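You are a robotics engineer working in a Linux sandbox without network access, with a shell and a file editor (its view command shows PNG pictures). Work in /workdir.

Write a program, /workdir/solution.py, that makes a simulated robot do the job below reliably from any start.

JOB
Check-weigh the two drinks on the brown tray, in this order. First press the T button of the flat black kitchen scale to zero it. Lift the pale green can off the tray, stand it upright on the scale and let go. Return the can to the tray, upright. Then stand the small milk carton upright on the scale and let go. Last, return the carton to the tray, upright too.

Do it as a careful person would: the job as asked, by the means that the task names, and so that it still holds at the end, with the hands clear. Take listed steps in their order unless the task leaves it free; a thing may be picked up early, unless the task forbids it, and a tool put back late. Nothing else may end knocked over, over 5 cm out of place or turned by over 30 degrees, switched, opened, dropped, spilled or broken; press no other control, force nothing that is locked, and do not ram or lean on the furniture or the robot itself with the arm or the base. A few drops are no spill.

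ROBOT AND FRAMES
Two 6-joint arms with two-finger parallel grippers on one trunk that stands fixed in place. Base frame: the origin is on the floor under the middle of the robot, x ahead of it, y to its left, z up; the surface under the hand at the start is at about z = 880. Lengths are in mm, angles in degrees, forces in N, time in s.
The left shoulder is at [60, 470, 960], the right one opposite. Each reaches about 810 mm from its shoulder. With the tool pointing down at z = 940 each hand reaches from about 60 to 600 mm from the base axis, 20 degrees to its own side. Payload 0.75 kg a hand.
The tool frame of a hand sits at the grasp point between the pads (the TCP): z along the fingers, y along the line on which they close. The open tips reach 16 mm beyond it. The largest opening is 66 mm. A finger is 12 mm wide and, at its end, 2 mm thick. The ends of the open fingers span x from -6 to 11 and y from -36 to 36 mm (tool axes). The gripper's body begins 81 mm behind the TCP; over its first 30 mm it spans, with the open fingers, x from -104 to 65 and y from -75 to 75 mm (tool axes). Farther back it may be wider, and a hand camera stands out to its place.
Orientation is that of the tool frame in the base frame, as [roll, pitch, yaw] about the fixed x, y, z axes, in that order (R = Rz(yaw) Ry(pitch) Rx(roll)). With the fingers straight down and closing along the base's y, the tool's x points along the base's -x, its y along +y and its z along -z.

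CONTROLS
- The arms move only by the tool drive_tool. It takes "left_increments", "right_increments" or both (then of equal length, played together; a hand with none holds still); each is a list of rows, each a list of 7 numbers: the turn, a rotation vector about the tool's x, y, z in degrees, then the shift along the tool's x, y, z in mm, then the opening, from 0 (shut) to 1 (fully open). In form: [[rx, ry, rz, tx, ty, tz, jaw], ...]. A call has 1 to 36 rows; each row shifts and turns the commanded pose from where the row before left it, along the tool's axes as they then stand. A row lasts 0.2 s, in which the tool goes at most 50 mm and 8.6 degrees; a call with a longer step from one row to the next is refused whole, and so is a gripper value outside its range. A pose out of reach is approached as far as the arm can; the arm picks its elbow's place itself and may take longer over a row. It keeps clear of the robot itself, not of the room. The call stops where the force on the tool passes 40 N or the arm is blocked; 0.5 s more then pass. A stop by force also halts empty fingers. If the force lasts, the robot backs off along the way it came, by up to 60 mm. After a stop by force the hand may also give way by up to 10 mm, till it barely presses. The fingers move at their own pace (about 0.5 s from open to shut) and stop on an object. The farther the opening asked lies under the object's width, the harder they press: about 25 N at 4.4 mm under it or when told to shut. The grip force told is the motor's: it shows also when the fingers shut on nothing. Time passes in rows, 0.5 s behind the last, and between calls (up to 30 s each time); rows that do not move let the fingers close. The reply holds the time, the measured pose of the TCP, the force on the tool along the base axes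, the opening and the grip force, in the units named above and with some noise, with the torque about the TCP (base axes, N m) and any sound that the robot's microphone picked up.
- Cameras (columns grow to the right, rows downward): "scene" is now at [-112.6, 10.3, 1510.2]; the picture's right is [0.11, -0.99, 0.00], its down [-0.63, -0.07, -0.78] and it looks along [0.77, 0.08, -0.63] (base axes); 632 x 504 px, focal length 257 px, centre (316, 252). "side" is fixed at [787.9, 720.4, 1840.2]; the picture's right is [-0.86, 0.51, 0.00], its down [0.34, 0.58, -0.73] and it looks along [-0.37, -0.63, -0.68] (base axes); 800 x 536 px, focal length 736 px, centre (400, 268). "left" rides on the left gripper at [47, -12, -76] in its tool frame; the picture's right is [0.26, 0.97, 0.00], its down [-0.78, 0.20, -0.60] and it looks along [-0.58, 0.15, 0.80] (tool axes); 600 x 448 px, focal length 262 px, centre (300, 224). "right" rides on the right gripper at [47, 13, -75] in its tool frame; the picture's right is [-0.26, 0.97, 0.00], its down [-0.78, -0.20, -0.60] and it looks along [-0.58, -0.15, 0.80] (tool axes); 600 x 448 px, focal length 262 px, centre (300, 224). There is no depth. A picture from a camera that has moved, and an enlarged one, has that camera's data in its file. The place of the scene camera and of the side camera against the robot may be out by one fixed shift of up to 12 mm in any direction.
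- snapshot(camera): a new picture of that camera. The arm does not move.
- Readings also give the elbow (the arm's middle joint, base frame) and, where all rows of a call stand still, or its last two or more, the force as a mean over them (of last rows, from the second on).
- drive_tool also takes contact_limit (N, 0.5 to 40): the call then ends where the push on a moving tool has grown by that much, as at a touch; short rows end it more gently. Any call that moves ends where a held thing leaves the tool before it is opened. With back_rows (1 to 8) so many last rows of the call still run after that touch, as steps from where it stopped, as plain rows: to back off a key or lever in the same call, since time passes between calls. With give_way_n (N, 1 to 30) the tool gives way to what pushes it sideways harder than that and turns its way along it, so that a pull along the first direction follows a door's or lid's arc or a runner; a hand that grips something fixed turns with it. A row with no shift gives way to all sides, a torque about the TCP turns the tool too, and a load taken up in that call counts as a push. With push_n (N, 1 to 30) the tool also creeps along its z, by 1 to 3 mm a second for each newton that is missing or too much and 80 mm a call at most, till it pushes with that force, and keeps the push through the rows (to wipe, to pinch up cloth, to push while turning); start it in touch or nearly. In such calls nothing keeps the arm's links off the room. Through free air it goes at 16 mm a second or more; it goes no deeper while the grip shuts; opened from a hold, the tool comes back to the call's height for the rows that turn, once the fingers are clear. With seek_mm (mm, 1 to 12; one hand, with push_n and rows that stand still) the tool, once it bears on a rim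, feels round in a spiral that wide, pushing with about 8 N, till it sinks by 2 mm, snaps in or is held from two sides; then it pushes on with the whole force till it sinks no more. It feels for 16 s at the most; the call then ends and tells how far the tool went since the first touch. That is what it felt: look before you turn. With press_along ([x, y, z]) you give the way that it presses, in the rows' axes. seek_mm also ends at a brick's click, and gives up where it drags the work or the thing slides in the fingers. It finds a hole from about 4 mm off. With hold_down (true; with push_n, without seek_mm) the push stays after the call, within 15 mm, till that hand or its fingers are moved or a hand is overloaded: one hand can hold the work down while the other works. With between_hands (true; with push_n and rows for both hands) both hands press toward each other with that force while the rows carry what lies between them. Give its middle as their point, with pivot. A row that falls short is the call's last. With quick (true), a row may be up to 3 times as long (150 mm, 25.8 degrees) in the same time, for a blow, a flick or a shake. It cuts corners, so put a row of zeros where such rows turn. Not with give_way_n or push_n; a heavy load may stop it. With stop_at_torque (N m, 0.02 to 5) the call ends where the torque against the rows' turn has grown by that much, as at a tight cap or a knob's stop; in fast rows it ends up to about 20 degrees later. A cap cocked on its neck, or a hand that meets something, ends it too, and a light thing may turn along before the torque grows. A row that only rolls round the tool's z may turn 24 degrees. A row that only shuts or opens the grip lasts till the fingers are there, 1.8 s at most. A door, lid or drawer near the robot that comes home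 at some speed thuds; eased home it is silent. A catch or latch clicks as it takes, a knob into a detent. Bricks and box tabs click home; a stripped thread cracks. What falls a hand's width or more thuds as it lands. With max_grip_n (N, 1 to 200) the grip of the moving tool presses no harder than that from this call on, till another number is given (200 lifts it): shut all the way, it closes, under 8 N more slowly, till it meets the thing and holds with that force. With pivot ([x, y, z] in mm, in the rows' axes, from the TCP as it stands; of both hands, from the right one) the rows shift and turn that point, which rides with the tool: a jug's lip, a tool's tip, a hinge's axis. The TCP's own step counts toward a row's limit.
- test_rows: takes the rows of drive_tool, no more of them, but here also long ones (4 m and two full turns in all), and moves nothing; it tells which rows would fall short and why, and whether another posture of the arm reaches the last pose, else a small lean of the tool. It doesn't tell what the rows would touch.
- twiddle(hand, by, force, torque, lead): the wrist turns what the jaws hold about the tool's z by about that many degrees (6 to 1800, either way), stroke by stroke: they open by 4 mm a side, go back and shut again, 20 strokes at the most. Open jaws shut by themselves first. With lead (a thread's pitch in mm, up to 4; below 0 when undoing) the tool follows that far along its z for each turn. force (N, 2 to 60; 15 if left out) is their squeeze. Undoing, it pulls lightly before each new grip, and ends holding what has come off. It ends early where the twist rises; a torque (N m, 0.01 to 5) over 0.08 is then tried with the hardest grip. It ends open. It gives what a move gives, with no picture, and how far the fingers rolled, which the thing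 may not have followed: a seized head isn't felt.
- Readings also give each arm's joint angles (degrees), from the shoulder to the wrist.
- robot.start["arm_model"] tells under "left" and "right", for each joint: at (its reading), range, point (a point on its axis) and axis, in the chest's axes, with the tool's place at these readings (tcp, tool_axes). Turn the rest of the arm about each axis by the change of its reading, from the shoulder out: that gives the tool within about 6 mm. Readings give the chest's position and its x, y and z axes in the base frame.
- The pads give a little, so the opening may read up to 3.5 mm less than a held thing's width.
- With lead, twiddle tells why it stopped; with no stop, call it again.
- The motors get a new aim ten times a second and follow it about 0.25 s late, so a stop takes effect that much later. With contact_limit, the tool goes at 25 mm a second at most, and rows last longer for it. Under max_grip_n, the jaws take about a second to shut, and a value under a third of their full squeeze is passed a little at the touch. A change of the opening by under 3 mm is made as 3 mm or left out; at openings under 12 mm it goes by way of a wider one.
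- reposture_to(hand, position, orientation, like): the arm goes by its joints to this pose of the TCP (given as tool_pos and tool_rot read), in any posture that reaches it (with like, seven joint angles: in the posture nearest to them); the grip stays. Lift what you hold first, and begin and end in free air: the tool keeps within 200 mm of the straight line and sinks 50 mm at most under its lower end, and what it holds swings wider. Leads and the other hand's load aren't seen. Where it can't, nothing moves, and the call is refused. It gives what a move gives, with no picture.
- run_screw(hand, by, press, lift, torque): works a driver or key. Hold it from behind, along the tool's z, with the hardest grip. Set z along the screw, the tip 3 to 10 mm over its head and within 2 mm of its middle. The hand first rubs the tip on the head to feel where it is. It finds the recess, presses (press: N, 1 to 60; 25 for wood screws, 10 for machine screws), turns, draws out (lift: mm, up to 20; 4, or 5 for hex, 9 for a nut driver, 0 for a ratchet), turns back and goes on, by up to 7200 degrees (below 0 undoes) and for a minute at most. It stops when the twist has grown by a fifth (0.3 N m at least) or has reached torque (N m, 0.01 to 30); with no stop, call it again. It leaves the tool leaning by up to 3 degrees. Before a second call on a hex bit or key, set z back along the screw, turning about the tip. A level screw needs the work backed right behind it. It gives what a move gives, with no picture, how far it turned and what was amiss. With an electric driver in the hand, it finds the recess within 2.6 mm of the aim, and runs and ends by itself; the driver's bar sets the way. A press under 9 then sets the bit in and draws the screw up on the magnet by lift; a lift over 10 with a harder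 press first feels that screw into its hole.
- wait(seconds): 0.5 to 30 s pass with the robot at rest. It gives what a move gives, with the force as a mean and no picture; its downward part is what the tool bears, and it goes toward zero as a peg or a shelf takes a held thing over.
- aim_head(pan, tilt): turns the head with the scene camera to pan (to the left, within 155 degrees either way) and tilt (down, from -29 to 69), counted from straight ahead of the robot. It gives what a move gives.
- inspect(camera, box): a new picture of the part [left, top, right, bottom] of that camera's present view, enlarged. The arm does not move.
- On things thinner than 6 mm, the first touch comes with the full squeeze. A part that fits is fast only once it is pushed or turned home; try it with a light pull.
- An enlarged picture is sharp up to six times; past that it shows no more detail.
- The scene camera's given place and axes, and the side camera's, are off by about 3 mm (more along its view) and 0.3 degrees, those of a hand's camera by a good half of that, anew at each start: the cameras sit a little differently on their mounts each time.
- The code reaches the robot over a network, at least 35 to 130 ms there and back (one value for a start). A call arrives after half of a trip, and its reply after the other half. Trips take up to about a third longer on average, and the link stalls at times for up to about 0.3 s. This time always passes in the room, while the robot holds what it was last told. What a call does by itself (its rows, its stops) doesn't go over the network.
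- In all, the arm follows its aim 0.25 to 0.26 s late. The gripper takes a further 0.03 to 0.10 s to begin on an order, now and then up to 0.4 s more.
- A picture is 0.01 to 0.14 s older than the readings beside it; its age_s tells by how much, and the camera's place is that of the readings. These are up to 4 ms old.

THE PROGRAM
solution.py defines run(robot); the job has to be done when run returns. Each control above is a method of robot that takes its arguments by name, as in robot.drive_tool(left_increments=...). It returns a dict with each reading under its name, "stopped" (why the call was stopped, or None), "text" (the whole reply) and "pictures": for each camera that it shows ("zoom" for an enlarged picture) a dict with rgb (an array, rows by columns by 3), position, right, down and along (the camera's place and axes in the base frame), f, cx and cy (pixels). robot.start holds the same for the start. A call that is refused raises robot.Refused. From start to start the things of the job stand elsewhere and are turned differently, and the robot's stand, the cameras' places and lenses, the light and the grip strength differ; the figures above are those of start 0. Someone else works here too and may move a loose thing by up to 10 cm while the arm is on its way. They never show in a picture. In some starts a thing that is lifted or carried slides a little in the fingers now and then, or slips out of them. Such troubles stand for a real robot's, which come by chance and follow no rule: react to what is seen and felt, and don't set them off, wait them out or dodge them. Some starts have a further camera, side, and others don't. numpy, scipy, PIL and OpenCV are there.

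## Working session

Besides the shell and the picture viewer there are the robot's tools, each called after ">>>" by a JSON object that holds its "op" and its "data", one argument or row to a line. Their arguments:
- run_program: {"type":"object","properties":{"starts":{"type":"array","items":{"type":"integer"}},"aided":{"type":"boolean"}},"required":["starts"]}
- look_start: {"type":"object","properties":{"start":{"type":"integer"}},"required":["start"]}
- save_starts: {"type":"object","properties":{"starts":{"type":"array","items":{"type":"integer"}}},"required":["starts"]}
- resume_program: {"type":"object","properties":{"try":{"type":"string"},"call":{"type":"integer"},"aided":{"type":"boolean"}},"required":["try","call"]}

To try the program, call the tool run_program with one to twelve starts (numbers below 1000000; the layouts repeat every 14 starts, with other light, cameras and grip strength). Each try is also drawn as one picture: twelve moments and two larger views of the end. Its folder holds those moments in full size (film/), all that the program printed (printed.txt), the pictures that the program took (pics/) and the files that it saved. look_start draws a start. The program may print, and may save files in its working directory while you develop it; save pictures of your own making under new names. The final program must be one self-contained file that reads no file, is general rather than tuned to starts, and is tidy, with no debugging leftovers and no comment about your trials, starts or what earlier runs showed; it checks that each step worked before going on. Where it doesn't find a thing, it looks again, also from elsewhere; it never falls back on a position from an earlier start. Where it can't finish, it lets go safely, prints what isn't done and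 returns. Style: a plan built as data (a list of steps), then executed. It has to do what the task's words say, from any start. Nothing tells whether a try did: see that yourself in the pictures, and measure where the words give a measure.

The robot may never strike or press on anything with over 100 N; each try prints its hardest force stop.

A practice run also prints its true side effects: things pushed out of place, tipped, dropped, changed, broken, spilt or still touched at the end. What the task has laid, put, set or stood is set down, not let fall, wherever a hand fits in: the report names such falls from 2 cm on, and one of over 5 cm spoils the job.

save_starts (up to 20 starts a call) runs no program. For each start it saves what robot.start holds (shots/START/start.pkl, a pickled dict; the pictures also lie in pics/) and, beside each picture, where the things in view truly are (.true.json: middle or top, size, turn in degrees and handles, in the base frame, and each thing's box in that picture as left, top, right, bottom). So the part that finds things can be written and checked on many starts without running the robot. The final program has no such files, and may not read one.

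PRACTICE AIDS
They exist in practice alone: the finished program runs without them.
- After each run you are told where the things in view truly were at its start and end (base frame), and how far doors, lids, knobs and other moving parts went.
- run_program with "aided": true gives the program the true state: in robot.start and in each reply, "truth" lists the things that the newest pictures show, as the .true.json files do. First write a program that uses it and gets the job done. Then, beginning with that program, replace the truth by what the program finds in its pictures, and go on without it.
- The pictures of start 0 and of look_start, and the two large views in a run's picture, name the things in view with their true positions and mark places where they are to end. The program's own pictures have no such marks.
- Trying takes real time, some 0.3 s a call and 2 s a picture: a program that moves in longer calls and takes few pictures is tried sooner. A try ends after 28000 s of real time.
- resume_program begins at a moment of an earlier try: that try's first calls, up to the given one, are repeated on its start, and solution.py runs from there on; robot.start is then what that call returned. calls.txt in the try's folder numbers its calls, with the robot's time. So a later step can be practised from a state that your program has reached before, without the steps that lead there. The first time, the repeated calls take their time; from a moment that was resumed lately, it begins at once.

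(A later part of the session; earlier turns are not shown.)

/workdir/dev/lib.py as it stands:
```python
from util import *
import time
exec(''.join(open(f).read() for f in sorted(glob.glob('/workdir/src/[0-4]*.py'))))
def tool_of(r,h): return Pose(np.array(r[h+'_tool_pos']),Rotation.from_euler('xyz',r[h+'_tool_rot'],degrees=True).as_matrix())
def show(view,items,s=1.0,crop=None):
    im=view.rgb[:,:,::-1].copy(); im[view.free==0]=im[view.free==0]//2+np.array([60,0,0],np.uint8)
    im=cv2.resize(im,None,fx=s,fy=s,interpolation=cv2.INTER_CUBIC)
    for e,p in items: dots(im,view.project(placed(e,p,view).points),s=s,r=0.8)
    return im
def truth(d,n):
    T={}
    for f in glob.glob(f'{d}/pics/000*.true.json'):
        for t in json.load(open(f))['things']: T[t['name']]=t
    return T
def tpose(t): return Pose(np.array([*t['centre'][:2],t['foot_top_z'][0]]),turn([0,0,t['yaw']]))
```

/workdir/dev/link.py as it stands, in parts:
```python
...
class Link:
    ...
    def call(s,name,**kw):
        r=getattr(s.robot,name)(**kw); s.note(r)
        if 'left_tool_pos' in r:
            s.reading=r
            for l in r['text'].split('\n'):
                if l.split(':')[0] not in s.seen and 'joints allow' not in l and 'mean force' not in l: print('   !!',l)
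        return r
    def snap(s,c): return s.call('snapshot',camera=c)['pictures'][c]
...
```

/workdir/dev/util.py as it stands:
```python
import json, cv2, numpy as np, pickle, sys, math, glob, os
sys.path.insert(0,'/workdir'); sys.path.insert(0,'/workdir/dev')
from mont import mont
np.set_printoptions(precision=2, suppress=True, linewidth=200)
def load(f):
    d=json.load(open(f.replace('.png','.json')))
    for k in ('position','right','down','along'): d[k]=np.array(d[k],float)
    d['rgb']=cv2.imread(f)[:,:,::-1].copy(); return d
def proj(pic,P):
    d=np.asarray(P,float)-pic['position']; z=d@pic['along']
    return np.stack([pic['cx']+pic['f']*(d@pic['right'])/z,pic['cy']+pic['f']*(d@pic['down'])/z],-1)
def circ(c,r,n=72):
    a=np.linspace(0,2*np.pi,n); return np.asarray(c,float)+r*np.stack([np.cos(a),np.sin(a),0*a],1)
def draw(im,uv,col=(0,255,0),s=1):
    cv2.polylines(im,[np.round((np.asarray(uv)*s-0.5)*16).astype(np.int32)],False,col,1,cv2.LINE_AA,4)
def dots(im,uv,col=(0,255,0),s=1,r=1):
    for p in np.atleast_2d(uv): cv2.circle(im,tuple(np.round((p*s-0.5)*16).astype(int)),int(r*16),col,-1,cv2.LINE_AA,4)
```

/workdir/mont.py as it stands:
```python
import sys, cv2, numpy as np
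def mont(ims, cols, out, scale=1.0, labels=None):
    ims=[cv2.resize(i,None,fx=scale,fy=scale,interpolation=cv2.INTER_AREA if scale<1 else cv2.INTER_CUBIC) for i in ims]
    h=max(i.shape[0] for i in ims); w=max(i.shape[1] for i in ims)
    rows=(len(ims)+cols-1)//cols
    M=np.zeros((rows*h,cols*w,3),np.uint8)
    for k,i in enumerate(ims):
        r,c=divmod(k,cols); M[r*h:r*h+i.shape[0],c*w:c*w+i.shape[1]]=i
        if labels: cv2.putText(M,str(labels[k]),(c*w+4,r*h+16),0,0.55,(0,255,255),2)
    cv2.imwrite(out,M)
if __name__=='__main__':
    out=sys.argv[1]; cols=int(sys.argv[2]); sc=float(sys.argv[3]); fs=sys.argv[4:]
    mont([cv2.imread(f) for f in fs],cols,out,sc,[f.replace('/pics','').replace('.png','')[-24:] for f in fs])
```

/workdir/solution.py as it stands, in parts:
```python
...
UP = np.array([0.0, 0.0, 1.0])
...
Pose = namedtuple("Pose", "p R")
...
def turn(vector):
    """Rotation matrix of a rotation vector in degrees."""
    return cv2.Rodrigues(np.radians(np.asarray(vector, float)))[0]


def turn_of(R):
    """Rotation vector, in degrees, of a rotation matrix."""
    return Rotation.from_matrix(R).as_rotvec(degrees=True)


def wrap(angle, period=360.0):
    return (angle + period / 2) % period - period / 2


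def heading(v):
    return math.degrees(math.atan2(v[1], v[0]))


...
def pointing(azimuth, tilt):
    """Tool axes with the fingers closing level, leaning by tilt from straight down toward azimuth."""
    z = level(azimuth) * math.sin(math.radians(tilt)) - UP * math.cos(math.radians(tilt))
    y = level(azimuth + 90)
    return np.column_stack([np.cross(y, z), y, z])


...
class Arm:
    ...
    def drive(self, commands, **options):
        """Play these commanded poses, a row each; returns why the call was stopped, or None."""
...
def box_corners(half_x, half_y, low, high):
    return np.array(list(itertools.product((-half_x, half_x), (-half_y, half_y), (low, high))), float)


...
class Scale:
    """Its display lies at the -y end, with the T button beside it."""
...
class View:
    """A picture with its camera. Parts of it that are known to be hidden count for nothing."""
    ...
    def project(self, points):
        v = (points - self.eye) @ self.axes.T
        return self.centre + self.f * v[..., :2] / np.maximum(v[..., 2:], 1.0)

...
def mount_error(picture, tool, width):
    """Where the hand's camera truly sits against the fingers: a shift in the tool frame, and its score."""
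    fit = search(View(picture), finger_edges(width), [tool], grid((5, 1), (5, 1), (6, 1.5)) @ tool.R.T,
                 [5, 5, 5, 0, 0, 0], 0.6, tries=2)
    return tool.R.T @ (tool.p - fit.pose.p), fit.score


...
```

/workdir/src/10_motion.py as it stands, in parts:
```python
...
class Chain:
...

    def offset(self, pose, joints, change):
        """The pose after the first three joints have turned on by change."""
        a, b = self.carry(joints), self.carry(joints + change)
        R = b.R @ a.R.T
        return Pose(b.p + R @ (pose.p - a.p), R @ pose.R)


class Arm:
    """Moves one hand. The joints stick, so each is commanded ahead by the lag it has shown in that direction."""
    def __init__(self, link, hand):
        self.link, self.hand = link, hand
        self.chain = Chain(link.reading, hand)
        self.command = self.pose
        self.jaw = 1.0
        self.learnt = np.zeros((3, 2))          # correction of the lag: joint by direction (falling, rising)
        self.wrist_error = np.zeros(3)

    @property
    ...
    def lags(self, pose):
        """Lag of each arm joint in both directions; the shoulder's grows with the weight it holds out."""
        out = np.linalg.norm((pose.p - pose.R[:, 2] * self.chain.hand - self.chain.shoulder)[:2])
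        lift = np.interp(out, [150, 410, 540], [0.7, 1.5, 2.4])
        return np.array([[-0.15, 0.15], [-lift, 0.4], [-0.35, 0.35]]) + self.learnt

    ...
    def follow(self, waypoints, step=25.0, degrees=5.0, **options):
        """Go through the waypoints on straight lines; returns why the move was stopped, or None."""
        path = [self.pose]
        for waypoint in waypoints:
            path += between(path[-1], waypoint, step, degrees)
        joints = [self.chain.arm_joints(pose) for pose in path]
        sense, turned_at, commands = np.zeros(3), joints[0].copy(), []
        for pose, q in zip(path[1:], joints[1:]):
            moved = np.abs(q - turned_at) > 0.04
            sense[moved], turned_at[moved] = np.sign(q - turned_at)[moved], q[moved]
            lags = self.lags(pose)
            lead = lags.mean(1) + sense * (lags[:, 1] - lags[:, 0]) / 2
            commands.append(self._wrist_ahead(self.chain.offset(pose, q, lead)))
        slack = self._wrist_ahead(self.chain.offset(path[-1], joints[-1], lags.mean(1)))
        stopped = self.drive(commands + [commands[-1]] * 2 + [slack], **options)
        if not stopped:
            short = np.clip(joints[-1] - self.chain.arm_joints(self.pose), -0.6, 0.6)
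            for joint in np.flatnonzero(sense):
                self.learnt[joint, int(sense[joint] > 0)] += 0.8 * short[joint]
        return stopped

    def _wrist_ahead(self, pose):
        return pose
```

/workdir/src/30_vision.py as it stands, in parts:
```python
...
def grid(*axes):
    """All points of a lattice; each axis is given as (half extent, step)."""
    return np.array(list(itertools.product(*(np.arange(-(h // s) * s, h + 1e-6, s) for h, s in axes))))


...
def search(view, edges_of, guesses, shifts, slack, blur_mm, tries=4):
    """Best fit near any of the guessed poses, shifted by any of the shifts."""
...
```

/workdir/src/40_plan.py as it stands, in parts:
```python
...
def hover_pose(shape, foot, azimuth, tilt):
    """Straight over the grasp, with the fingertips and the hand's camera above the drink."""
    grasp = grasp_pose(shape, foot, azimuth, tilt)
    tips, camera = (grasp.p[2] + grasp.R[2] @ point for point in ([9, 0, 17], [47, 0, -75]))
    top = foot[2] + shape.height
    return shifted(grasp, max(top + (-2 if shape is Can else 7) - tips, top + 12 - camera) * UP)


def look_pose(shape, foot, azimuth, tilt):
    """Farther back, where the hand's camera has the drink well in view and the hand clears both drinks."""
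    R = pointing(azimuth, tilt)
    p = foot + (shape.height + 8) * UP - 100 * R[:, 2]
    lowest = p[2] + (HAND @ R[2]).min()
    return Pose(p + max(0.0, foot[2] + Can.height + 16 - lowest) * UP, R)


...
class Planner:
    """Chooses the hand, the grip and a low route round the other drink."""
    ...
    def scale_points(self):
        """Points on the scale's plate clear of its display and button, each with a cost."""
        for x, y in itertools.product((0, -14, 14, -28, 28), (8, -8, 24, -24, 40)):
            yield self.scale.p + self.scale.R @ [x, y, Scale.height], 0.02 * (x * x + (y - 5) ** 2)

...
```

```bash
cd /workdir && python3 - <<'E'
import re
s=open('src/10_motion.py').read()
s=s.replace("        self.wrist_error = np.zeros(3)\n","")
s=s.replace("commands.append(self._wrist_ahead(self.chain.offset(pose, q, lead)))","commands.append(self.chain.offset(pose, q, lead))")
s=s.replace("slack = self._wrist_ahead(self.chain.offset(path[-1], joints[-1], lags.mean(1)))","slack = self.chain.offset(path[-1], joints[-1], lags.mean(1))")
s=s.replace('''
    def _wrist_ahead(self, pose):
        return pose
''','')
s=s.replace('''    def offset(self, pose, joints, change):''','''    def swing(self, a, b):
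        """Poses from a to b on the way round the shoulder, which keeps the wrist in reach and unwound."""
        ends = []
        for pose in (a, b):
            wrist = pose.p - pose.R[:, 2] * self.hand - self.shoulder
            back = turn(-heading(wrist) * UP)
            ends.append((heading(wrist), Pose(back @ wrist, back @ pose.R)))
        (first, near), (last, far) = ends
        n = math.ceil(max(np.linalg.norm(b.p - a.p) / 30, np.linalg.norm(turn_of(b.R @ a.R.T)) / 5, 1))
        poses = []
        for share in np.arange(1, n + 1) / n:
            round_by = turn((first + share * wrap(last - first)) * UP)
            R = round_by @ turn(share * turn_of(far.R @ near.R.T)) @ near.R
            poses.append(Pose(self.shoulder + round_by @ (near.p + share * (far.p - near.p)) + R[:, 2] * self.hand, R))
        return poses

    def offset(self, pose, joints, change):''')
open('src/10_motion.py','w').write(s)
E
cat > dev/e7.py <<'E'
def run(robot):
    L=Link(robot); A=Arm(L,'left'); B=Arm(L,'right')
    print(robot.start['right_tool_rot'],robot.start['right_joint angles'])
    for arm,s in ((A,1),(B,-1)):
        print(arm.follow(arm.chain.swing(arm.pose,Pose(np.array([210,s*370,1120.]),pointing(-s*25,0))),step=40,degrees=7), arm.pose.p, L.reading[arm.hand+'_joint angles'])
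    L.call('aim_head',pan=0,tilt=48)
    v=View(L.snap('scene'))
    u=v.project(np.array([[x,y,z] for x,y in ((240,400),(240,-420),(740,400),(740,-420)) for z in (880,1000)],float))
    box=[int(a) for a in (*u.min(0),*u.max(0))]; print(box)
    z=L.call('inspect',camera='scene',box=box)['pictures']['zoom']; print(z['rgb'].shape,z['f'])
    pickle.dump((L.truth,{k:v for k,v in L.reading.items() if k!='pictures'},robot.start['arm_model']),open('state.pkl','wb'))
E
cat src/[0-4]*.py dev/link.py dev/e7.py > solution.py; python3 -c "import solution"
```

```text
(no output)
```

>>> {"op": "run_program", "data": {
  "starts": [28,29,30,31,32,33,34,35,36,37,38,39],
  "aided": true
}}

```text
start 28: the program ran to its end; ended at 8 s after 5 calls; force stops 0; side effects: none; picture: runs/009_start28/film.png
truly, at the start (base frame, mm): kitchen scale tare button middle [359.0, -286.0, 899.0], slid to -0.0 (shut 0.0, open 2.0); empty soda can middle [480.0, 70.0, 945.0], turned -90.0 degrees; kitchen scale middle [375.0, -185.0, 889.0], turned -42.0 degrees; mess tray middle [480.0, 120.0, 890.0], turned 0.0 degrees; chocolate milk carton middle [480.0, 200.0, 933.0], turned -90.0 degrees
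truly, at the end (base frame, mm): kitchen scale tare button middle [359.0, -286.0, 899.0], slid to -0.0 (shut 0.0, open 2.0); empty soda can middle [480.0, 70.0, 945.0], turned -90.0 degrees; kitchen scale middle [375.0, -185.0, 889.0], turned -42.0 degrees; mess tray middle [480.0, 120.0, 890.0], turned 0.0 degrees; chocolate milk carton middle [480.0, 200.0, 933.0], turned -90.0 degrees; orange middle [366.0, -659.0, 921.0], turned -101.0 degrees; salad spinner crank middle [284.0, 750.0, 947.0], turned to 0.0 degrees (shut 0.0, open 360.0); orange middle [440.0, -678.0, 919.0], turned -52.0 degrees; orange middle [354.0, -735.0, 918.0], turned -39.0 degrees
truly, parts that move: kitchen scale tare button slides from 0 (shut) to 2 (open) mm: -0 at the start, -0 to -0 on the way, -0 at the end; salad spinner crank turns from 0 (shut) to 360 (open) degrees: 0 at the start, 0 to 0 on the way, 0 at the end
[-179.4, -0.3, 179.9] [60.0, 13.4, 0.0, 65.6, 0.0, 101.7, 60.1]
None [ 209.6  370.9 1119.1] [33.1, -33.1, 0.0, 108.7, 0.4, 103.6, 8.3]
None [ 208.9 -373.  1122. ] [32.6, -33.3, 0.0, 108.2, 0.4, 104.3, 7.9]
[134, 161, 507, 309]
(504, 632, 3) 469.6

start 29: the program ran to its end; ended at 7 s after 5 calls; force stops 0; side effects: none; picture: runs/009_start29/film.png
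truly, at the start (base frame, mm): kitchen scale tare button middle [436.0, -251.0, 899.0], slid to -0.0 (shut 0.0, open 2.0); empty soda can middle [480.0, 120.0, 945.0], turned -90.0 degrees; kitchen scale middle [374.0, -170.0, 889.0], turned 5.0 degrees; mess tray middle [480.0, 170.0, 890.0], turned 0.0 degrees; chocolate milk carton middle [480.0, 250.0, 933.0], turned -90.0 degrees
truly, at the end (base frame, mm): kitchen scale tare button middle [436.0, -251.0, 899.0], slid to -0.0 (shut 0.0, open 2.0); empty soda can middle [480.0, 120.0, 945.0], turned -90.0 degrees; kitchen scale middle [374.0, -170.0, 889.0], turned 5.0 degrees; mess tray middle [480.0, 170.0, 890.0], turned 0.0 degrees; chocolate milk carton middle [480.0, 250.0, 933.0], turned -90.0 degrees; orange middle [366.0, -609.0, 921.0], turned -101.0 degrees; orange middle [440.0, -628.0, 919.0], turned -52.0 degrees; orange middle [354.0, -685.0, 918.0], turned -39.0 degrees
truly, parts that move: kitchen scale tare button slides from 0 (shut) to 2 (open) mm: -0 at the start, -0 to -0 on the way, -0 at the end
[-179.4, -0.3, -180.0] [60.1, 13.7, 0.0, 65.1, 0.0, 101.9, 60.0]
None [ 208.6  371.9 1121. ] [33.0, -33.2, 0.0, 108.4, 0.4, 104.1, 8.1]
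None [ 209.  -371.4 1121.7] [33.0, -33.2, 0.0, 108.1, 0.4, 104.2, 8.2]
[102, 146, 539, 319]
(504, 632, 3) 469.9

start 30: the program ran to its end; ended at 8 s after 5 calls; force stops 0; side effects: none; picture: runs/009_start30/film.png
truly, at the start (base frame, mm): kitchen scale tare button middle [543.0, -273.0, 899.0], slid to -0.0 (shut 0.0, open 2.0); empty soda can middle [480.0, 120.0, 945.0], turned -90.0 degrees; kitchen scale middle [477.0, -195.0, 889.0], turned 8.0 degrees; mess tray middle [480.0, 170.0, 890.0], turned 0.0 degrees; chocolate milk carton middle [480.0, 250.0, 933.0], turned -90.0 degrees; orange middle [354.0, -685.0, 918.0], turned -39.0 degrees; orange middle [356.0, -782.0, 920.0], turned -171.0 degrees; orange middle [366.0, -609.0, 921.0], turned -101.0 degrees; orange middle [451.0, -708.0, 919.0], turned 135.0 degrees; orange crate middle [440.0, -770.0, 935.0], turned -94.0 degrees; orange middle [336.0, -854.0, 919.0], turned 124.0 degrees; orange middle [453.0, -780.0, 920.0], turned 53.0 degrees; orange middle [440.0, -628.0, 919.0], turned -52.0 degrees; orange middle [440.0, -865.0, 920.0], turned -141.0 degrees; orange middle [340.0, -940.0, 921.0], turned -107.0 degrees; orange middle [543.0, -617.0, 921.0], turned 125.0 degrees
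truly, at the end (base frame, mm): kitchen scale tare button middle [543.0, -273.0, 899.0], slid to -0.0 (shut 0.0, open 2.0); empty soda can middle [480.0, 120.0, 945.0], turned -90.0 degrees; kitchen scale middle [477.0, -195.0, 889.0], turned 8.0 degrees; mess tray middle [480.0, 170.0, 890.0], turned 0.0 degrees; chocolate milk carton middle [480.0, 250.0, 933.0], turned -90.0 degrees; orange middle [366.0, -609.0, 921.0], turned -101.0 degrees; orange middle [440.0, -628.0, 919.0], turned -52.0 degrees; orange middle [354.0, -685.0, 918.0], turned -39.0 degrees
truly, parts that move: kitchen scale tare button slides from 0 (shut) to 2 (open) mm: -0 at the start, -0 to -0 on the way, -0 at the end
[178.7, -1.5, -180.0] [-42.0, 2.7, 0.0, 82.3, 0.0, 97.1, -42.1]
None [ 209.1  372.  1120.9] [32.6, -33.1, 0.0, 108.3, 0.6, 104.1, 8.0]
None [ 209.8 -368.6 1118.8] [35.2, -32.4, 0.0, 108.3, -1.1, 104.1, 9.8]
[127, 157, 514, 310]
(504, 632, 3) 469.8

start 31: the program ran to its end; ended at 7 s after 5 calls; force stops 0; side effects: none; picture: runs/009_start31/film.png
truly, at the start (base frame, mm): kitchen scale tare button middle [463.0, -124.0, 899.0], slid to -0.0 (shut 0.0, open 2.0); empty soda can middle [480.0, 20.0, 945.0], turned -90.0 degrees; kitchen scale middle [384.0, -189.0, 889.0], turned 97.0 degrees; mess tray middle [480.0, 70.0, 890.0], turned 0.0 degrees; chocolate milk carton middle [480.0, 150.0, 933.0], turned -90.0 degrees
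truly, at the end (base frame, mm): kitchen scale tare button middle [463.0, -124.0, 899.0], slid to -0.0 (shut 0.0, open 2.0); empty soda can middle [480.0, 20.0, 945.0], turned -90.0 degrees; kitchen scale middle [384.0, -189.0, 889.0], turned 97.0 degrees; mess tray middle [480.0, 70.0, 890.0], turned 0.0 degrees; chocolate milk carton middle [480.0, 150.0, 933.0], turned -90.0 degrees; salad spinner crank middle [284.0, 700.0, 947.0], turned to 0.0 degrees (shut 0.0, open 360.0); orange middle [366.0, -709.0, 921.0], turned -101.0 degrees
truly, parts that move: kitchen scale tare button slides from 0 (shut) to 2 (open) mm: -0 at the start, -0 to -0 on the way, -0 at the end; salad spinner crank turns from 0 (shut) to 360 (open) degrees: 0 at the start, 0 to 0 on the way, 0 at the end
[-179.5, -0.2, -180.0] [59.9, 12.5, 0.0, 66.7, 0.0, 101.4, 59.9]
None [ 209.8  369.2 1121. ] [33.5, -32.7, 0.0, 108.0, 0.4, 104.0, 8.6]
None [ 210.6 -372.7 1118.6] [32.3, -33.0, 0.0, 108.7, 0.5, 103.8, 7.5]
[116, 153, 525, 314]
(504, 632, 3) 469.0

start 32: the program ran to its end; ended at 7 s after 5 calls; force stops 0; side effects: none; picture: runs/009_start32/film.png
truly, at the start (base frame, mm): kitchen scale tare button middle [345.0, -69.0, 899.0], slid to -0.0 (shut 0.0, open 2.0); empty soda can middle [480.0, 120.0, 945.0], turned -90.0 degrees; kitchen scale middle [392.0, -160.0, 889.0], turned 175.0 degrees; mess tray middle [480.0, 170.0, 890.0], turned 0.0 degrees; chocolate milk carton middle [480.0, 250.0, 933.0], turned -90.0 degrees
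truly, at the end (base frame, mm): kitchen scale tare button middle [345.0, -69.0, 899.0], slid to -0.0 (shut 0.0, open 2.0); empty soda can middle [480.0, 120.0, 945.0], turned -90.0 degrees; kitchen scale middle [392.0, -160.0, 889.0], turned 175.0 degrees; mess tray middle [480.0, 170.0, 890.0], turned 0.0 degrees; chocolate milk carton middle [480.0, 250.0, 933.0], turned -90.0 degrees; orange middle [366.0, -610.0, 921.0], turned -101.0 degrees; orange middle [440.0, -628.0, 919.0], turned -52.0 degrees; orange middle [354.0, -685.0, 918.0], turned -39.0 degrees
truly, parts that move: kitchen scale tare button slides from 0 (shut) to 2 (open) mm: -0 at the start, -0 to -0 on the way, -0 at the end
[-179.4, -0.3, -179.9] [59.9, 14.5, 0.0, 58.1, 0.0, 108.1, 59.7]
None [ 210.4  370.7 1120.3] [33.1, -32.8, 0.0, 108.2, 0.4, 104.0, 8.1]
None [ 210.7 -370.9 1121.4] [32.9, -32.7, 0.0, 107.9, 0.5, 104.1, 8.0]
[159, 173, 480, 300]
(504, 632, 3) 469.3

start 33: the program ran to its end; ended at 7 s after 5 calls; force stops 0; side effects: none; picture: runs/009_start33/film.png
truly, at the start (base frame, mm): kitchen scale tare button middle [357.0, -57.0, 899.0], slid to -0.0 (shut 0.0, open 2.0); empty soda can middle [480.0, 70.0, 945.0], turned -90.0 degrees; kitchen scale middle [413.0, -142.0, 889.0], turned -179.0 degrees; mess tray middle [480.0, 120.0, 890.0], turned 0.0 degrees; chocolate milk carton middle [480.0, 200.0, 933.0], turned -90.0 degrees
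truly, at the end (base frame, mm): kitchen scale tare button middle [357.0, -57.0, 899.0], slid to -0.0 (shut 0.0, open 2.0); empty soda can middle [480.0, 70.0, 945.0], turned -90.0 degrees; kitchen scale middle [413.0, -142.0, 889.0], turned -179.0 degrees; mess tray middle [480.0, 120.0, 890.0], turned 0.0 degrees; chocolate milk carton middle [480.0, 200.0, 933.0], turned -90.0 degrees; orange middle [366.0, -660.0, 921.0], turned -101.0 degrees; orange middle [440.0, -678.0, 919.0], turned -52.0 degrees; orange middle [354.0, -735.0, 918.0], turned -39.0 degrees
truly, parts that move: kitchen scale tare button slides from 0 (shut) to 2 (open) mm: -0 at the start, -0 to -0 on the way, -0 at the end
[-179.3, -0.3, -180.0] [60.6, 18.5, 0.0, 58.1, 0.0, 104.2, 60.5]
None [ 209.8  371.9 1119.7] [33.1, -33.1, 0.0, 108.5, 0.2, 103.8, 8.3]
None [ 209.2 -372.2 1122.5] [32.6, -33.2, 0.0, 108.0, 0.6, 104.3, 8.1]
[107, 149, 534, 318]
(504, 632, 3) 469.7

start 34: the program ran to its end; ended at 7 s after 5 calls; force stops 0; side effects: none; picture: runs/009_start34/film.png
truly, at the start (base frame, mm): kitchen scale tare button middle [386.0, -205.0, 899.0], slid to -0.0 (shut 0.0, open 2.0); empty soda can middle [530.0, 120.0, 945.0], turned -90.0 degrees; kitchen scale middle [483.0, -172.0, 889.0], turned -104.0 degrees; mess tray middle [530.0, 170.0, 890.0], turned 0.0 degrees; chocolate milk carton middle [530.0, 250.0, 933.0], turned -90.0 degrees
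truly, at the end (base frame, mm): kitchen scale tare button middle [386.0, -205.0, 899.0], slid to -0.0 (shut 0.0, open 2.0); empty soda can middle [530.0, 120.0, 945.0], turned -90.0 degrees; kitchen scale middle [483.0, -172.0, 889.0], turned -104.0 degrees; mess tray middle [530.0, 170.0, 890.0], turned 0.0 degrees; chocolate milk carton middle [530.0, 250.0, 933.0], turned -90.0 degrees; orange middle [416.0, -610.0, 921.0], turned -101.0 degrees; orange middle [404.0, -685.0, 918.0], turned -39.0 degrees; orange middle [490.0, -628.0, 919.0], turned -52.0 degrees
truly, parts that move: kitchen scale tare button slides from 0 (shut) to 2 (open) mm: -0 at the start, -0 to -0 on the way, -0 at the end
[-179.4, -0.2, -180.0] [59.7, 9.0, 0.0, 71.6, -0.1, 100.0, 59.6]
None [ 209.   370.7 1121.4] [33.2, -32.9, 0.0, 108.1, 0.5, 104.2, 8.2]
None [ 210.2 -371.8 1120.5] [32.6, -32.9, 0.0, 108.2, 0.5, 104.1, 8.0]
[110, 149, 532, 316]
(504, 632, 3) 469.4

start 35: the program ran to its end; ended at 8 s after 5 calls; force stops 0; side effects: none; picture: runs/009_start35/film.png
truly, at the start (base frame, mm): kitchen scale tare button middle [445.0, -100.0, 899.0], slid to -0.0 (shut 0.0, open 2.0); empty soda can middle [480.0, 20.0, 945.0], turned -90.0 degrees; kitchen scale middle [478.0, -197.0, 889.0], turned 166.0 degrees; mess tray middle [480.0, 70.0, 890.0], turned 0.0 degrees; chocolate milk carton middle [480.0, 150.0, 933.0], turned -90.0 degrees
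truly, at the end (base frame, mm): kitchen scale tare button middle [445.0, -100.0, 899.0], slid to -0.0 (shut 0.0, open 2.0); empty soda can middle [480.0, 20.0, 945.0], turned -90.0 degrees; kitchen scale middle [478.0, -197.0, 889.0], turned 166.0 degrees; mess tray middle [480.0, 70.0, 890.0], turned 0.0 degrees; chocolate milk carton middle [480.0, 150.0, 933.0], turned -90.0 degrees; salad spinner crank middle [284.0, 700.0, 947.0], turned to 0.0 degrees (shut 0.0, open 360.0); orange middle [366.0, -709.0, 921.0], turned -101.0 degrees
truly, parts that move: kitchen scale tare button slides from 0 (shut) to 2 (open) mm: -0 at the start, -0 to -0 on the way, -0 at the end; salad spinner crank turns from 0 (shut) to 360 (open) degrees: 0 at the start, 0 to 0 on the way, 0 at the end
[-179.6, -0.3, 180.0] [49.9, 5.6, 0.0, 75.9, 0.0, 99.0, 49.8]
None [ 210.2  372.2 1119.1] [32.3, -33.1, 0.0, 108.6, 0.7, 103.8, 7.7]
None [ 208.2 -370.5 1120.4] [33.5, -33.0, 0.0, 108.3, 0.4, 104.2, 8.7]
[116, 153, 524, 315]
(504, 632, 3) 469.5

start 36: the program ran to its end; ended at 8 s after 5 calls; force stops 0; side effects: none; picture: runs/009_start36/film.png
truly, at the start (base frame, mm): kitchen scale tare button middle [338.0, -125.0, 899.0], slid to -0.0 (shut 0.0, open 2.0); empty soda can middle [480.0, 120.0, 945.0], turned -90.0 degrees; kitchen scale middle [440.0, -114.0, 889.0], turned -117.0 degrees; mess tray middle [480.0, 170.0, 890.0], turned 0.0 degrees; chocolate milk carton middle [480.0, 250.0, 933.0], turned -90.0 degrees
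truly, at the end (base frame, mm): kitchen scale tare button middle [338.0, -125.0, 899.0], slid to -0.0 (shut 0.0, open 2.0); empty soda can middle [480.0, 120.0, 945.0], turned -90.0 degrees; kitchen scale middle [440.0, -114.0, 889.0], turned -117.0 degrees; mess tray middle [480.0, 170.0, 890.0], turned 0.0 degrees; chocolate milk carton middle [480.0, 250.0, 933.0], turned -90.0 degrees; orange middle [366.0, -610.0, 921.0], turned -101.0 degrees; orange middle [440.0, -628.0, 919.0], turned -52.0 degrees; orange middle [354.0, -685.0, 918.0], turned -39.0 degrees
truly, parts that move: kitchen scale tare button slides from 0 (shut) to 2 (open) mm: -0 at the start, -0 to -0 on the way, -0 at the end
[-179.5, -0.3, 180.0] [60.1, 16.4, 0.0, 54.8, 0.0, 109.5, 60.0]
None [ 209.2  371.2 1120.6] [33.0, -32.9, 0.0, 108.2, 0.5, 104.2, 8.2]
None [ 210.6 -371.2 1120. ] [32.9, -32.7, 0.0, 108.2, 0.3, 104.1, 8.2]
[142, 165, 497, 306]
(504, 632, 3) 470.4

start 37: the program ran to its end; ended at 7 s after 5 calls; force stops 0; side effects: none; picture: runs/009_start37/film.png
truly, at the start (base frame, mm): kitchen scale tare button middle [410.0, -364.0, 899.0], slid to -0.0 (shut 0.0, open 2.0); empty soda can middle [480.0, 20.0, 945.0], turned -90.0 degrees; kitchen scale middle [387.0, -265.0, 889.0], turned -20.0 degrees; mess tray middle [480.0, 70.0, 890.0], turned 0.0 degrees; chocolate milk carton middle [480.0, 150.0, 933.0], turned -90.0 degrees
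truly, at the end (base frame, mm): kitchen scale tare button middle [410.0, -364.0, 899.0], slid to -0.0 (shut 0.0, open 2.0); empty soda can middle [480.0, 20.0, 945.0], turned -90.0 degrees; kitchen scale middle [387.0, -265.0, 889.0], turned -20.0 degrees; mess tray middle [480.0, 70.0, 890.0], turned 0.0 degrees; chocolate milk carton middle [480.0, 150.0, 933.0], turned -90.0 degrees; salad spinner crank middle [284.0, 700.0, 947.0], turned to 0.0 degrees (shut 0.0, open 360.0); orange middle [366.0, -709.0, 921.0], turned -101.0 degrees; salad spinner lid middle [519.0, 700.0, 1140.0], turned to -0.0 degrees (shut 0.0, open 105.0)
truly, parts that move: kitchen scale tare button slides from 0 (shut) to 2 (open) mm: -0 at the start, -0 to -0 on the way, -0 at the end; salad spinner lid turns from 0 (shut) to 105 (open) degrees: -0 at the start, -0 to -0 on the way, -0 at the end; salad spinner crank turns from 0 (shut) to 360 (open) degrees: 0 at the start, 0 to 0 on the way, 0 at the end
[-179.7, -0.4, -179.9] [49.0, -0.5, 0.0, 74.5, 0.1, 106.5, 48.8]
None [ 209.9  372.2 1119.9] [32.5, -33.3, 0.0, 108.6, 0.6, 103.7, 7.7]
None [ 210.  -371.1 1121.3] [33.2, -32.9, 0.0, 108.1, 0.2, 104.1, 8.3]
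[122, 156, 518, 313]
(504, 632, 3) 469.8

start 38: the program ran to its end; ended at 7 s after 5 calls; force stops 0; side effects: none; picture: runs/009_start38/film.png
truly, at the start (base frame, mm): kitchen scale tare button middle [429.0, -57.0, 899.0], slid to -0.0 (shut 0.0, open 2.0); empty soda can middle [480.0, 120.0, 945.0], turned -90.0 degrees; kitchen scale middle [352.0, -124.0, 889.0], turned 98.0 degrees; mess tray middle [480.0, 170.0, 890.0], turned 0.0 degrees; chocolate milk carton middle [480.0, 250.0, 933.0], turned -90.0 degrees
truly, at the end (base frame, mm): kitchen scale tare button middle [429.0, -57.0, 899.0], slid to -0.0 (shut 0.0, open 2.0); empty soda can middle [480.0, 120.0, 945.0], turned -90.0 degrees; kitchen scale middle [352.0, -124.0, 889.0], turned 98.0 degrees; mess tray middle [480.0, 170.0, 890.0], turned 0.0 degrees; chocolate milk carton middle [480.0, 250.0, 933.0], turned -90.0 degrees; orange middle [366.0, -609.0, 921.0], turned -101.0 degrees; orange middle [354.0, -685.0, 918.0], turned -39.0 degrees; orange middle [440.0, -628.0, 919.0], turned -52.0 degrees
truly, parts that move: kitchen scale tare button slides from 0 (shut) to 2 (open) mm: -0 at the start, -0 to -0 on the way, -0 at the end
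[-179.3, -0.3, -180.0] [60.8, 21.4, 0.0, 53.6, -0.1, 105.7, 60.8]
None [ 210.   371.6 1122.8] [33.1, -32.8, 0.0, 107.8, 0.1, 104.4, 8.1]
None [ 207.8 -373.2 1121. ] [32.6, -33.4, 0.0, 108.5, 0.5, 104.3, 7.9]
[154, 171, 484, 302]
(504, 632, 3) 470.1

start 39: the program ran to its end; ended at 8 s after 5 calls; force stops 0; side effects: none; picture: runs/009_start39/film.png
truly, at the start (base frame, mm): kitchen scale tare button middle [393.0, -222.0, 899.0], slid to -0.0 (shut 0.0, open 2.0); empty soda can middle [480.0, 120.0, 945.0], turned -90.0 degrees; kitchen scale middle [459.0, -144.0, 889.0], turned -73.0 degrees; mess tray middle [480.0, 170.0, 890.0], turned 0.0 degrees; chocolate milk carton middle [480.0, 250.0, 933.0], turned -90.0 degrees
truly, at the end (base frame, mm): kitchen scale tare button middle [393.0, -222.0, 899.0], slid to -0.0 (shut 0.0, open 2.0); empty soda can middle [480.0, 120.0, 945.0], turned -90.0 degrees; kitchen scale middle [459.0, -144.0, 889.0], turned -73.0 degrees; mess tray middle [480.0, 170.0, 890.0], turned 0.0 degrees; chocolate milk carton middle [480.0, 250.0, 933.0], turned -90.0 degrees; orange middle [366.0, -609.0, 921.0], turned -101.0 degrees; orange middle [440.0, -628.0, 919.0], turned -52.0 degrees; orange middle [354.0, -685.0, 918.0], turned -39.0 degrees
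truly, parts that move: kitchen scale tare button slides from 0 (shut) to 2 (open) mm: -0 at the start, -0 to -0 on the way, -0 at the end
[-179.4, -0.3, -179.9] [59.7, 9.9, 0.0, 70.4, 0.0, 100.4, 59.6]
None [ 209.2  370.6 1119.9] [33.2, -33.0, 0.0, 108.4, 0.4, 103.9, 8.4]
None [ 208.6 -373.1 1121.8] [32.5, -33.4, 0.0, 108.3, 0.5, 104.2, 7.9]
[155, 172, 484, 302]
(504, 632, 3) 469.4
```

```bash
cd /workdir && ls runs/009_start28/pics; python3 mont.py v/a.png 3 0.9 runs/009_start{28,29,30,31,32,33}/pics/*zoom.png
```

```text
000_left.json
000_left.png
000_right.json
000_right.png
000_scene.json
000_scene.png
000_side.json
000_side.png
005_scene.json
005_scene.png
006_zoom.json
006_zoom.png
```

View /workdir/v/a.png

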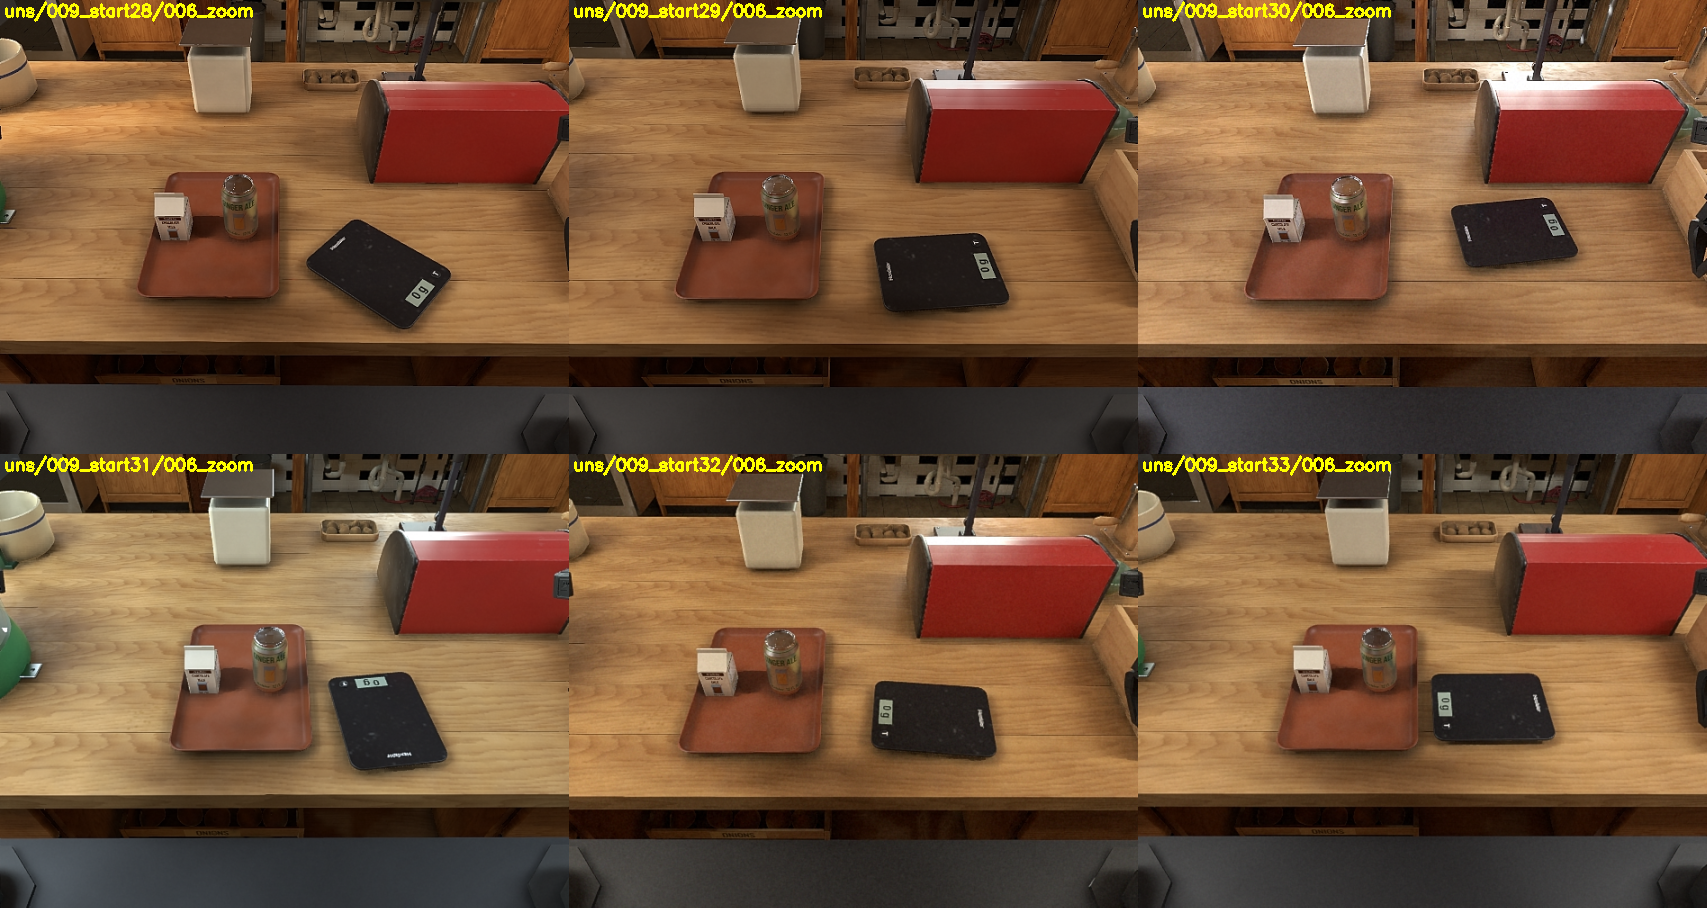

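```bash
cd /workdir && cat > dev/t11.py <<'E'
from lib import *
N={Can:'empty soda can',Carton:'chocolate milk carton',Scale:'kitchen scale',Tray:'mess tray'}
ims=[]
for s in range(28,40):
    d=f'runs/009_start{s}'; T,_,_=pickle.load(open(d+'/state.pkl','rb'))
    v=View(load(d+'/pics/006_zoom.png')); items=[]; out=f'{s}'
    for sh in (Tray,Scale,Can,Carton):
        tp=tpose(T[N[sh]]); 
        if sh is Carton: tp=Pose(tp.p,tp.R@turn([0,0,90]))
        t0=time.time()
        if sh in (Tray,Scale):
            gs=[Pose(np.array([480,0,880.]),turn([0,0,a])) for a in range(0,sh.symmetry,10)]
            f=search(v,sh.edges,gs,grid((210,8),(400,8),(0,1)),[30,30,0,0,0,10],5)
        else:
            gs=[Pose(np.array([480,0,884.]),turn([0,0,a])) for a in range(0,max(1,sh.symmetry),15)]
            f=search(v,sh.edges,gs,grid((210,5),(400,5),(0,1)),[30,30,0,0,0,10 if sh.symmetry else 0],2.5)
        out+=f' | {sh.name} {f.score:.2f} {(f.pose.p-tp.p)[:2].round()} {wrap(turn_of(f.pose.R@tp.R.T)[2],sh.symmetry or 1):.0f} {time.time()-t0:.1f}s'
        items.append((sh.edges,f.pose))
    print(out)
    ims.append(show(v,items,2)[340:780,260:1100])
mont(ims[:4],2,'v/a.png',1,['']*4)
E
python3 dev/t11.py
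```

```text
28 | tray 0.57 [10.  4.] -0 1.0s | scale 0.69 [7. 0.] -0 2.5s | can 0.33 [16.  3.] -0 0.3s | carton 0.56 [12.  5.] 2 1.5s
29 | tray 0.53 [6. 8.] 0 1.0s | scale 0.69 [4. 2.] -0 2.3s | can 0.33 [12.  8.] -0 0.3s | carton 0.57 [10. 10.] 2 1.5s
30 | tray 0.56 [6. 8.] 0 0.9s | scale 0.68 [6. 3.] 0 2.4s | can 0.34 [13.  9.] -0 0.3s | carton 0.56 [7. 9.] 1 1.4s
31 | tray 0.55 [11. -3.] 0 0.9s | scale 0.69 [13. -9.] 0 2.4s | can 0.35 [22. -3.] 0 0.3s | carton 0.57 [14. -1.] 1 1.4s
32 | tray 0.55 [8. 4.] 0 0.9s | scale 0.70 [6. 1.] -1 2.4s | can 0.32 [13.  4.] -0 0.3s | carton 0.56 [9. 5.] 1 1.4s
33 | tray 0.56 [13.  3.] 0 0.9s | scale 0.68 [9. 1.] -1 2.4s | can 0.37 [17.  2.] 0 0.3s | carton 0.57 [12.  4.] 2 1.4s
34 | tray 0.49 [6. 5.] -0 1.0s | scale 0.69 [ 6. -0.] 0 2.3s | can 0.31 [-44. 118.] -0 0.3s | carton 0.56 [11.  8.] 0 1.4s
35 | tray 0.58 [10.  4.] 0 0.9s | scale 0.67 [10.  1.] 0 2.3s | can 0.38 [18.  4.] -0 0.3s | carton 0.56 [12.  6.] 2 1.4s
36 | tray 0.58 [-0.  1.] 0 1.0s | scale 0.70 [-0. -3.] 0 2.3s | can 0.35 [-0. -0.] 0 0.3s | carton 0.56 [1. 1.] 2 1.4s
37 | tray 0.58 [ 4. -2.] 0 0.9s | scale 0.71 [ 5. -6.] 1 2.3s | can 0.39 [11. -2.] -0 0.3s | carton 0.59 [ 5. -1.] 2 1.5s
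38 | tray 0.53 [12.  2.] -0 1.0s | scale 0.67 [11. -3.] 0 2.4s | can 0.32 [11.  1.] 0 0.3s | carton 0.57 [15.  4.] 1 1.5s
39 | tray 0.58 [2. 4.] 0 1.0s | scale 0.70 [ 1. -0.] 0 2.4s | can 0.31 [-16.  -2.] -0 0.3s | carton 0.57 [4. 4.] 1 1.5s
```

View /workdir/v/a.png

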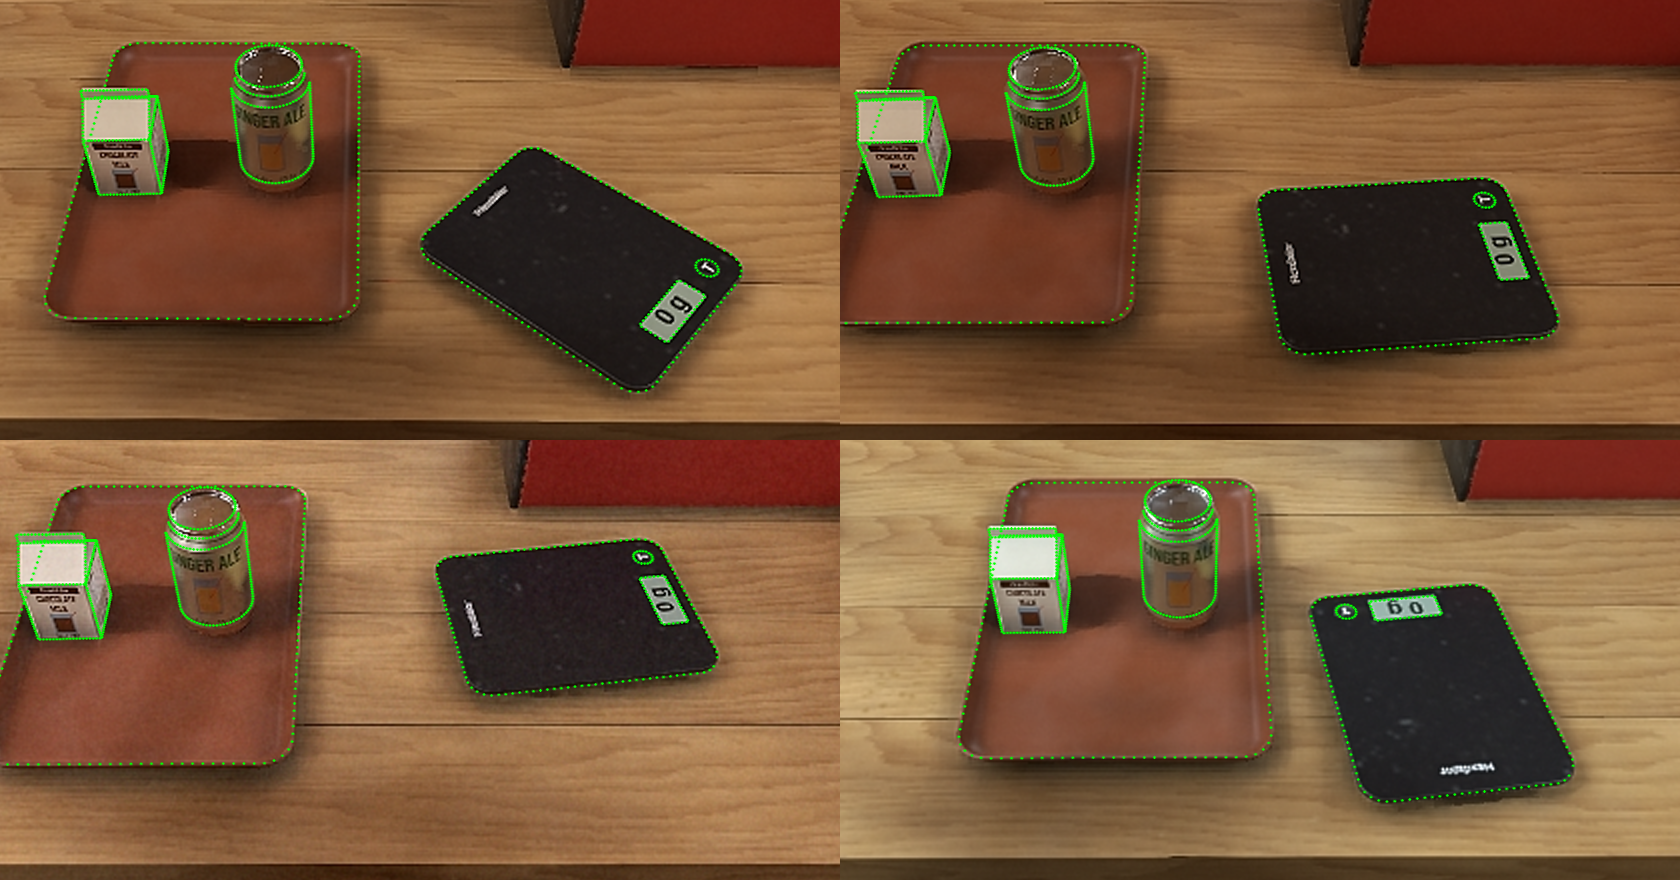

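```bash
cd /workdir && cat > dev/e8.py <<'E'
def run(robot):
    L=Link(robot); A=Arm(L,'left'); B=Arm(L,'right'); arms={'left':A,'right':B}
    mounts={h:mount_error(robot.start['pictures'][h],arms[h].pose,66)[0] for h in arms}
    def go(arm,p): return arm.follow(arm.chain.swing(arm.pose,p),step=40,degrees=7)
    def park(arm): s=1 if arm is A else -1; go(arm,Pose(np.array([210,s*370,1120.]),pointing(-s*25,0)))
    park(A); park(B)
    L.call('aim_head',pan=0,tilt=48)
    v=View(L.snap('scene')); rec=[]
    P={Can:tp(L.truth['empty soda can']),Carton:tp(L.truth['chocolate milk carton']),Scale:tp(L.truth['kitchen scale']),Tray:tp(L.truth['mess tray'])}
    P[Carton]=Pose(P[Carton].p,np.eye(3))
    def zoom(pts):
        u=v.project(pts); return L.call('inspect',camera='scene',box=[int(a) for a in (*u.min(0),*u.max(0))])['pictures']['zoom']
    zoom(P[Tray].p+box_corners(185,135,0,100))
    b=P[Scale].p+P[Scale].R@Scale.button; az=heading(b-B.chain.shoulder); R=pointing(az,30)
    B.jaw=0
    for h in (130,60,25):
        p=Pose(b+h*UP-R@[8,0,17],R)
        go(B,p) if h==130 else B.follow([p])
        rec.append(('scale',L.snap('right'),B.pose,B.width,mounts['right'],P[Scale]))
    print('aim',(B.pose.p+B.pose.R@[8,0,17]-b))
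    for h in (10,0,-8,-16):
        B.drive([Pose(b+h*UP-R@[8,0,17],R)]*4); print(h,(B.pose.p+B.pose.R@[8,0,17]-b),L.reading['right_mean force'],L.truth['kitchen scale tare button'].get('centre'))
    rec.append(('scale',L.snap('right'),B.pose,B.width,mounts['right'],P[Scale]))
    zoom(b+box_corners(80,80,0,30))
    B.follow([Pose(b+130*UP-R@[8,0,17],R)]); B.jaw=1; park(B)
    pl=Planner({h:a.chain for h,a in arms.items()},P,Carton); leg=pl.leg(P[Carton],list(pl.scale_points()))
    if leg:
        g=leg.grip; print(g); arm=arms[g.hand]
        go(arm,look_pose(Carton,P[Carton].p,g.azimuth,g.tilt)); rec.append(('carton',L.snap(g.hand),arm.pose,arm.width,mounts[g.hand],P[Carton]))
        arm.follow([hover_pose(Carton,P[Carton].p,g.azimuth,g.tilt)]); rec.append(('carton',L.snap(g.hand),arm.pose,arm.width,mounts[g.hand],P[Carton]))
        zoom(P[Tray].p+box_corners(185,135,0,100)); print(L.reading[g.hand+'_joint angles'])
    pickle.dump((L.truth,[(a,b,tuple(c),d,e,tuple(f)) for a,b,c,d,e,f in rec]),open('state.pkl','wb'))
E
cat src/[0-4]*.py dev/link.py dev/e8.py > solution.py; python3 -c "import solution"
```

```text
(no output)
```

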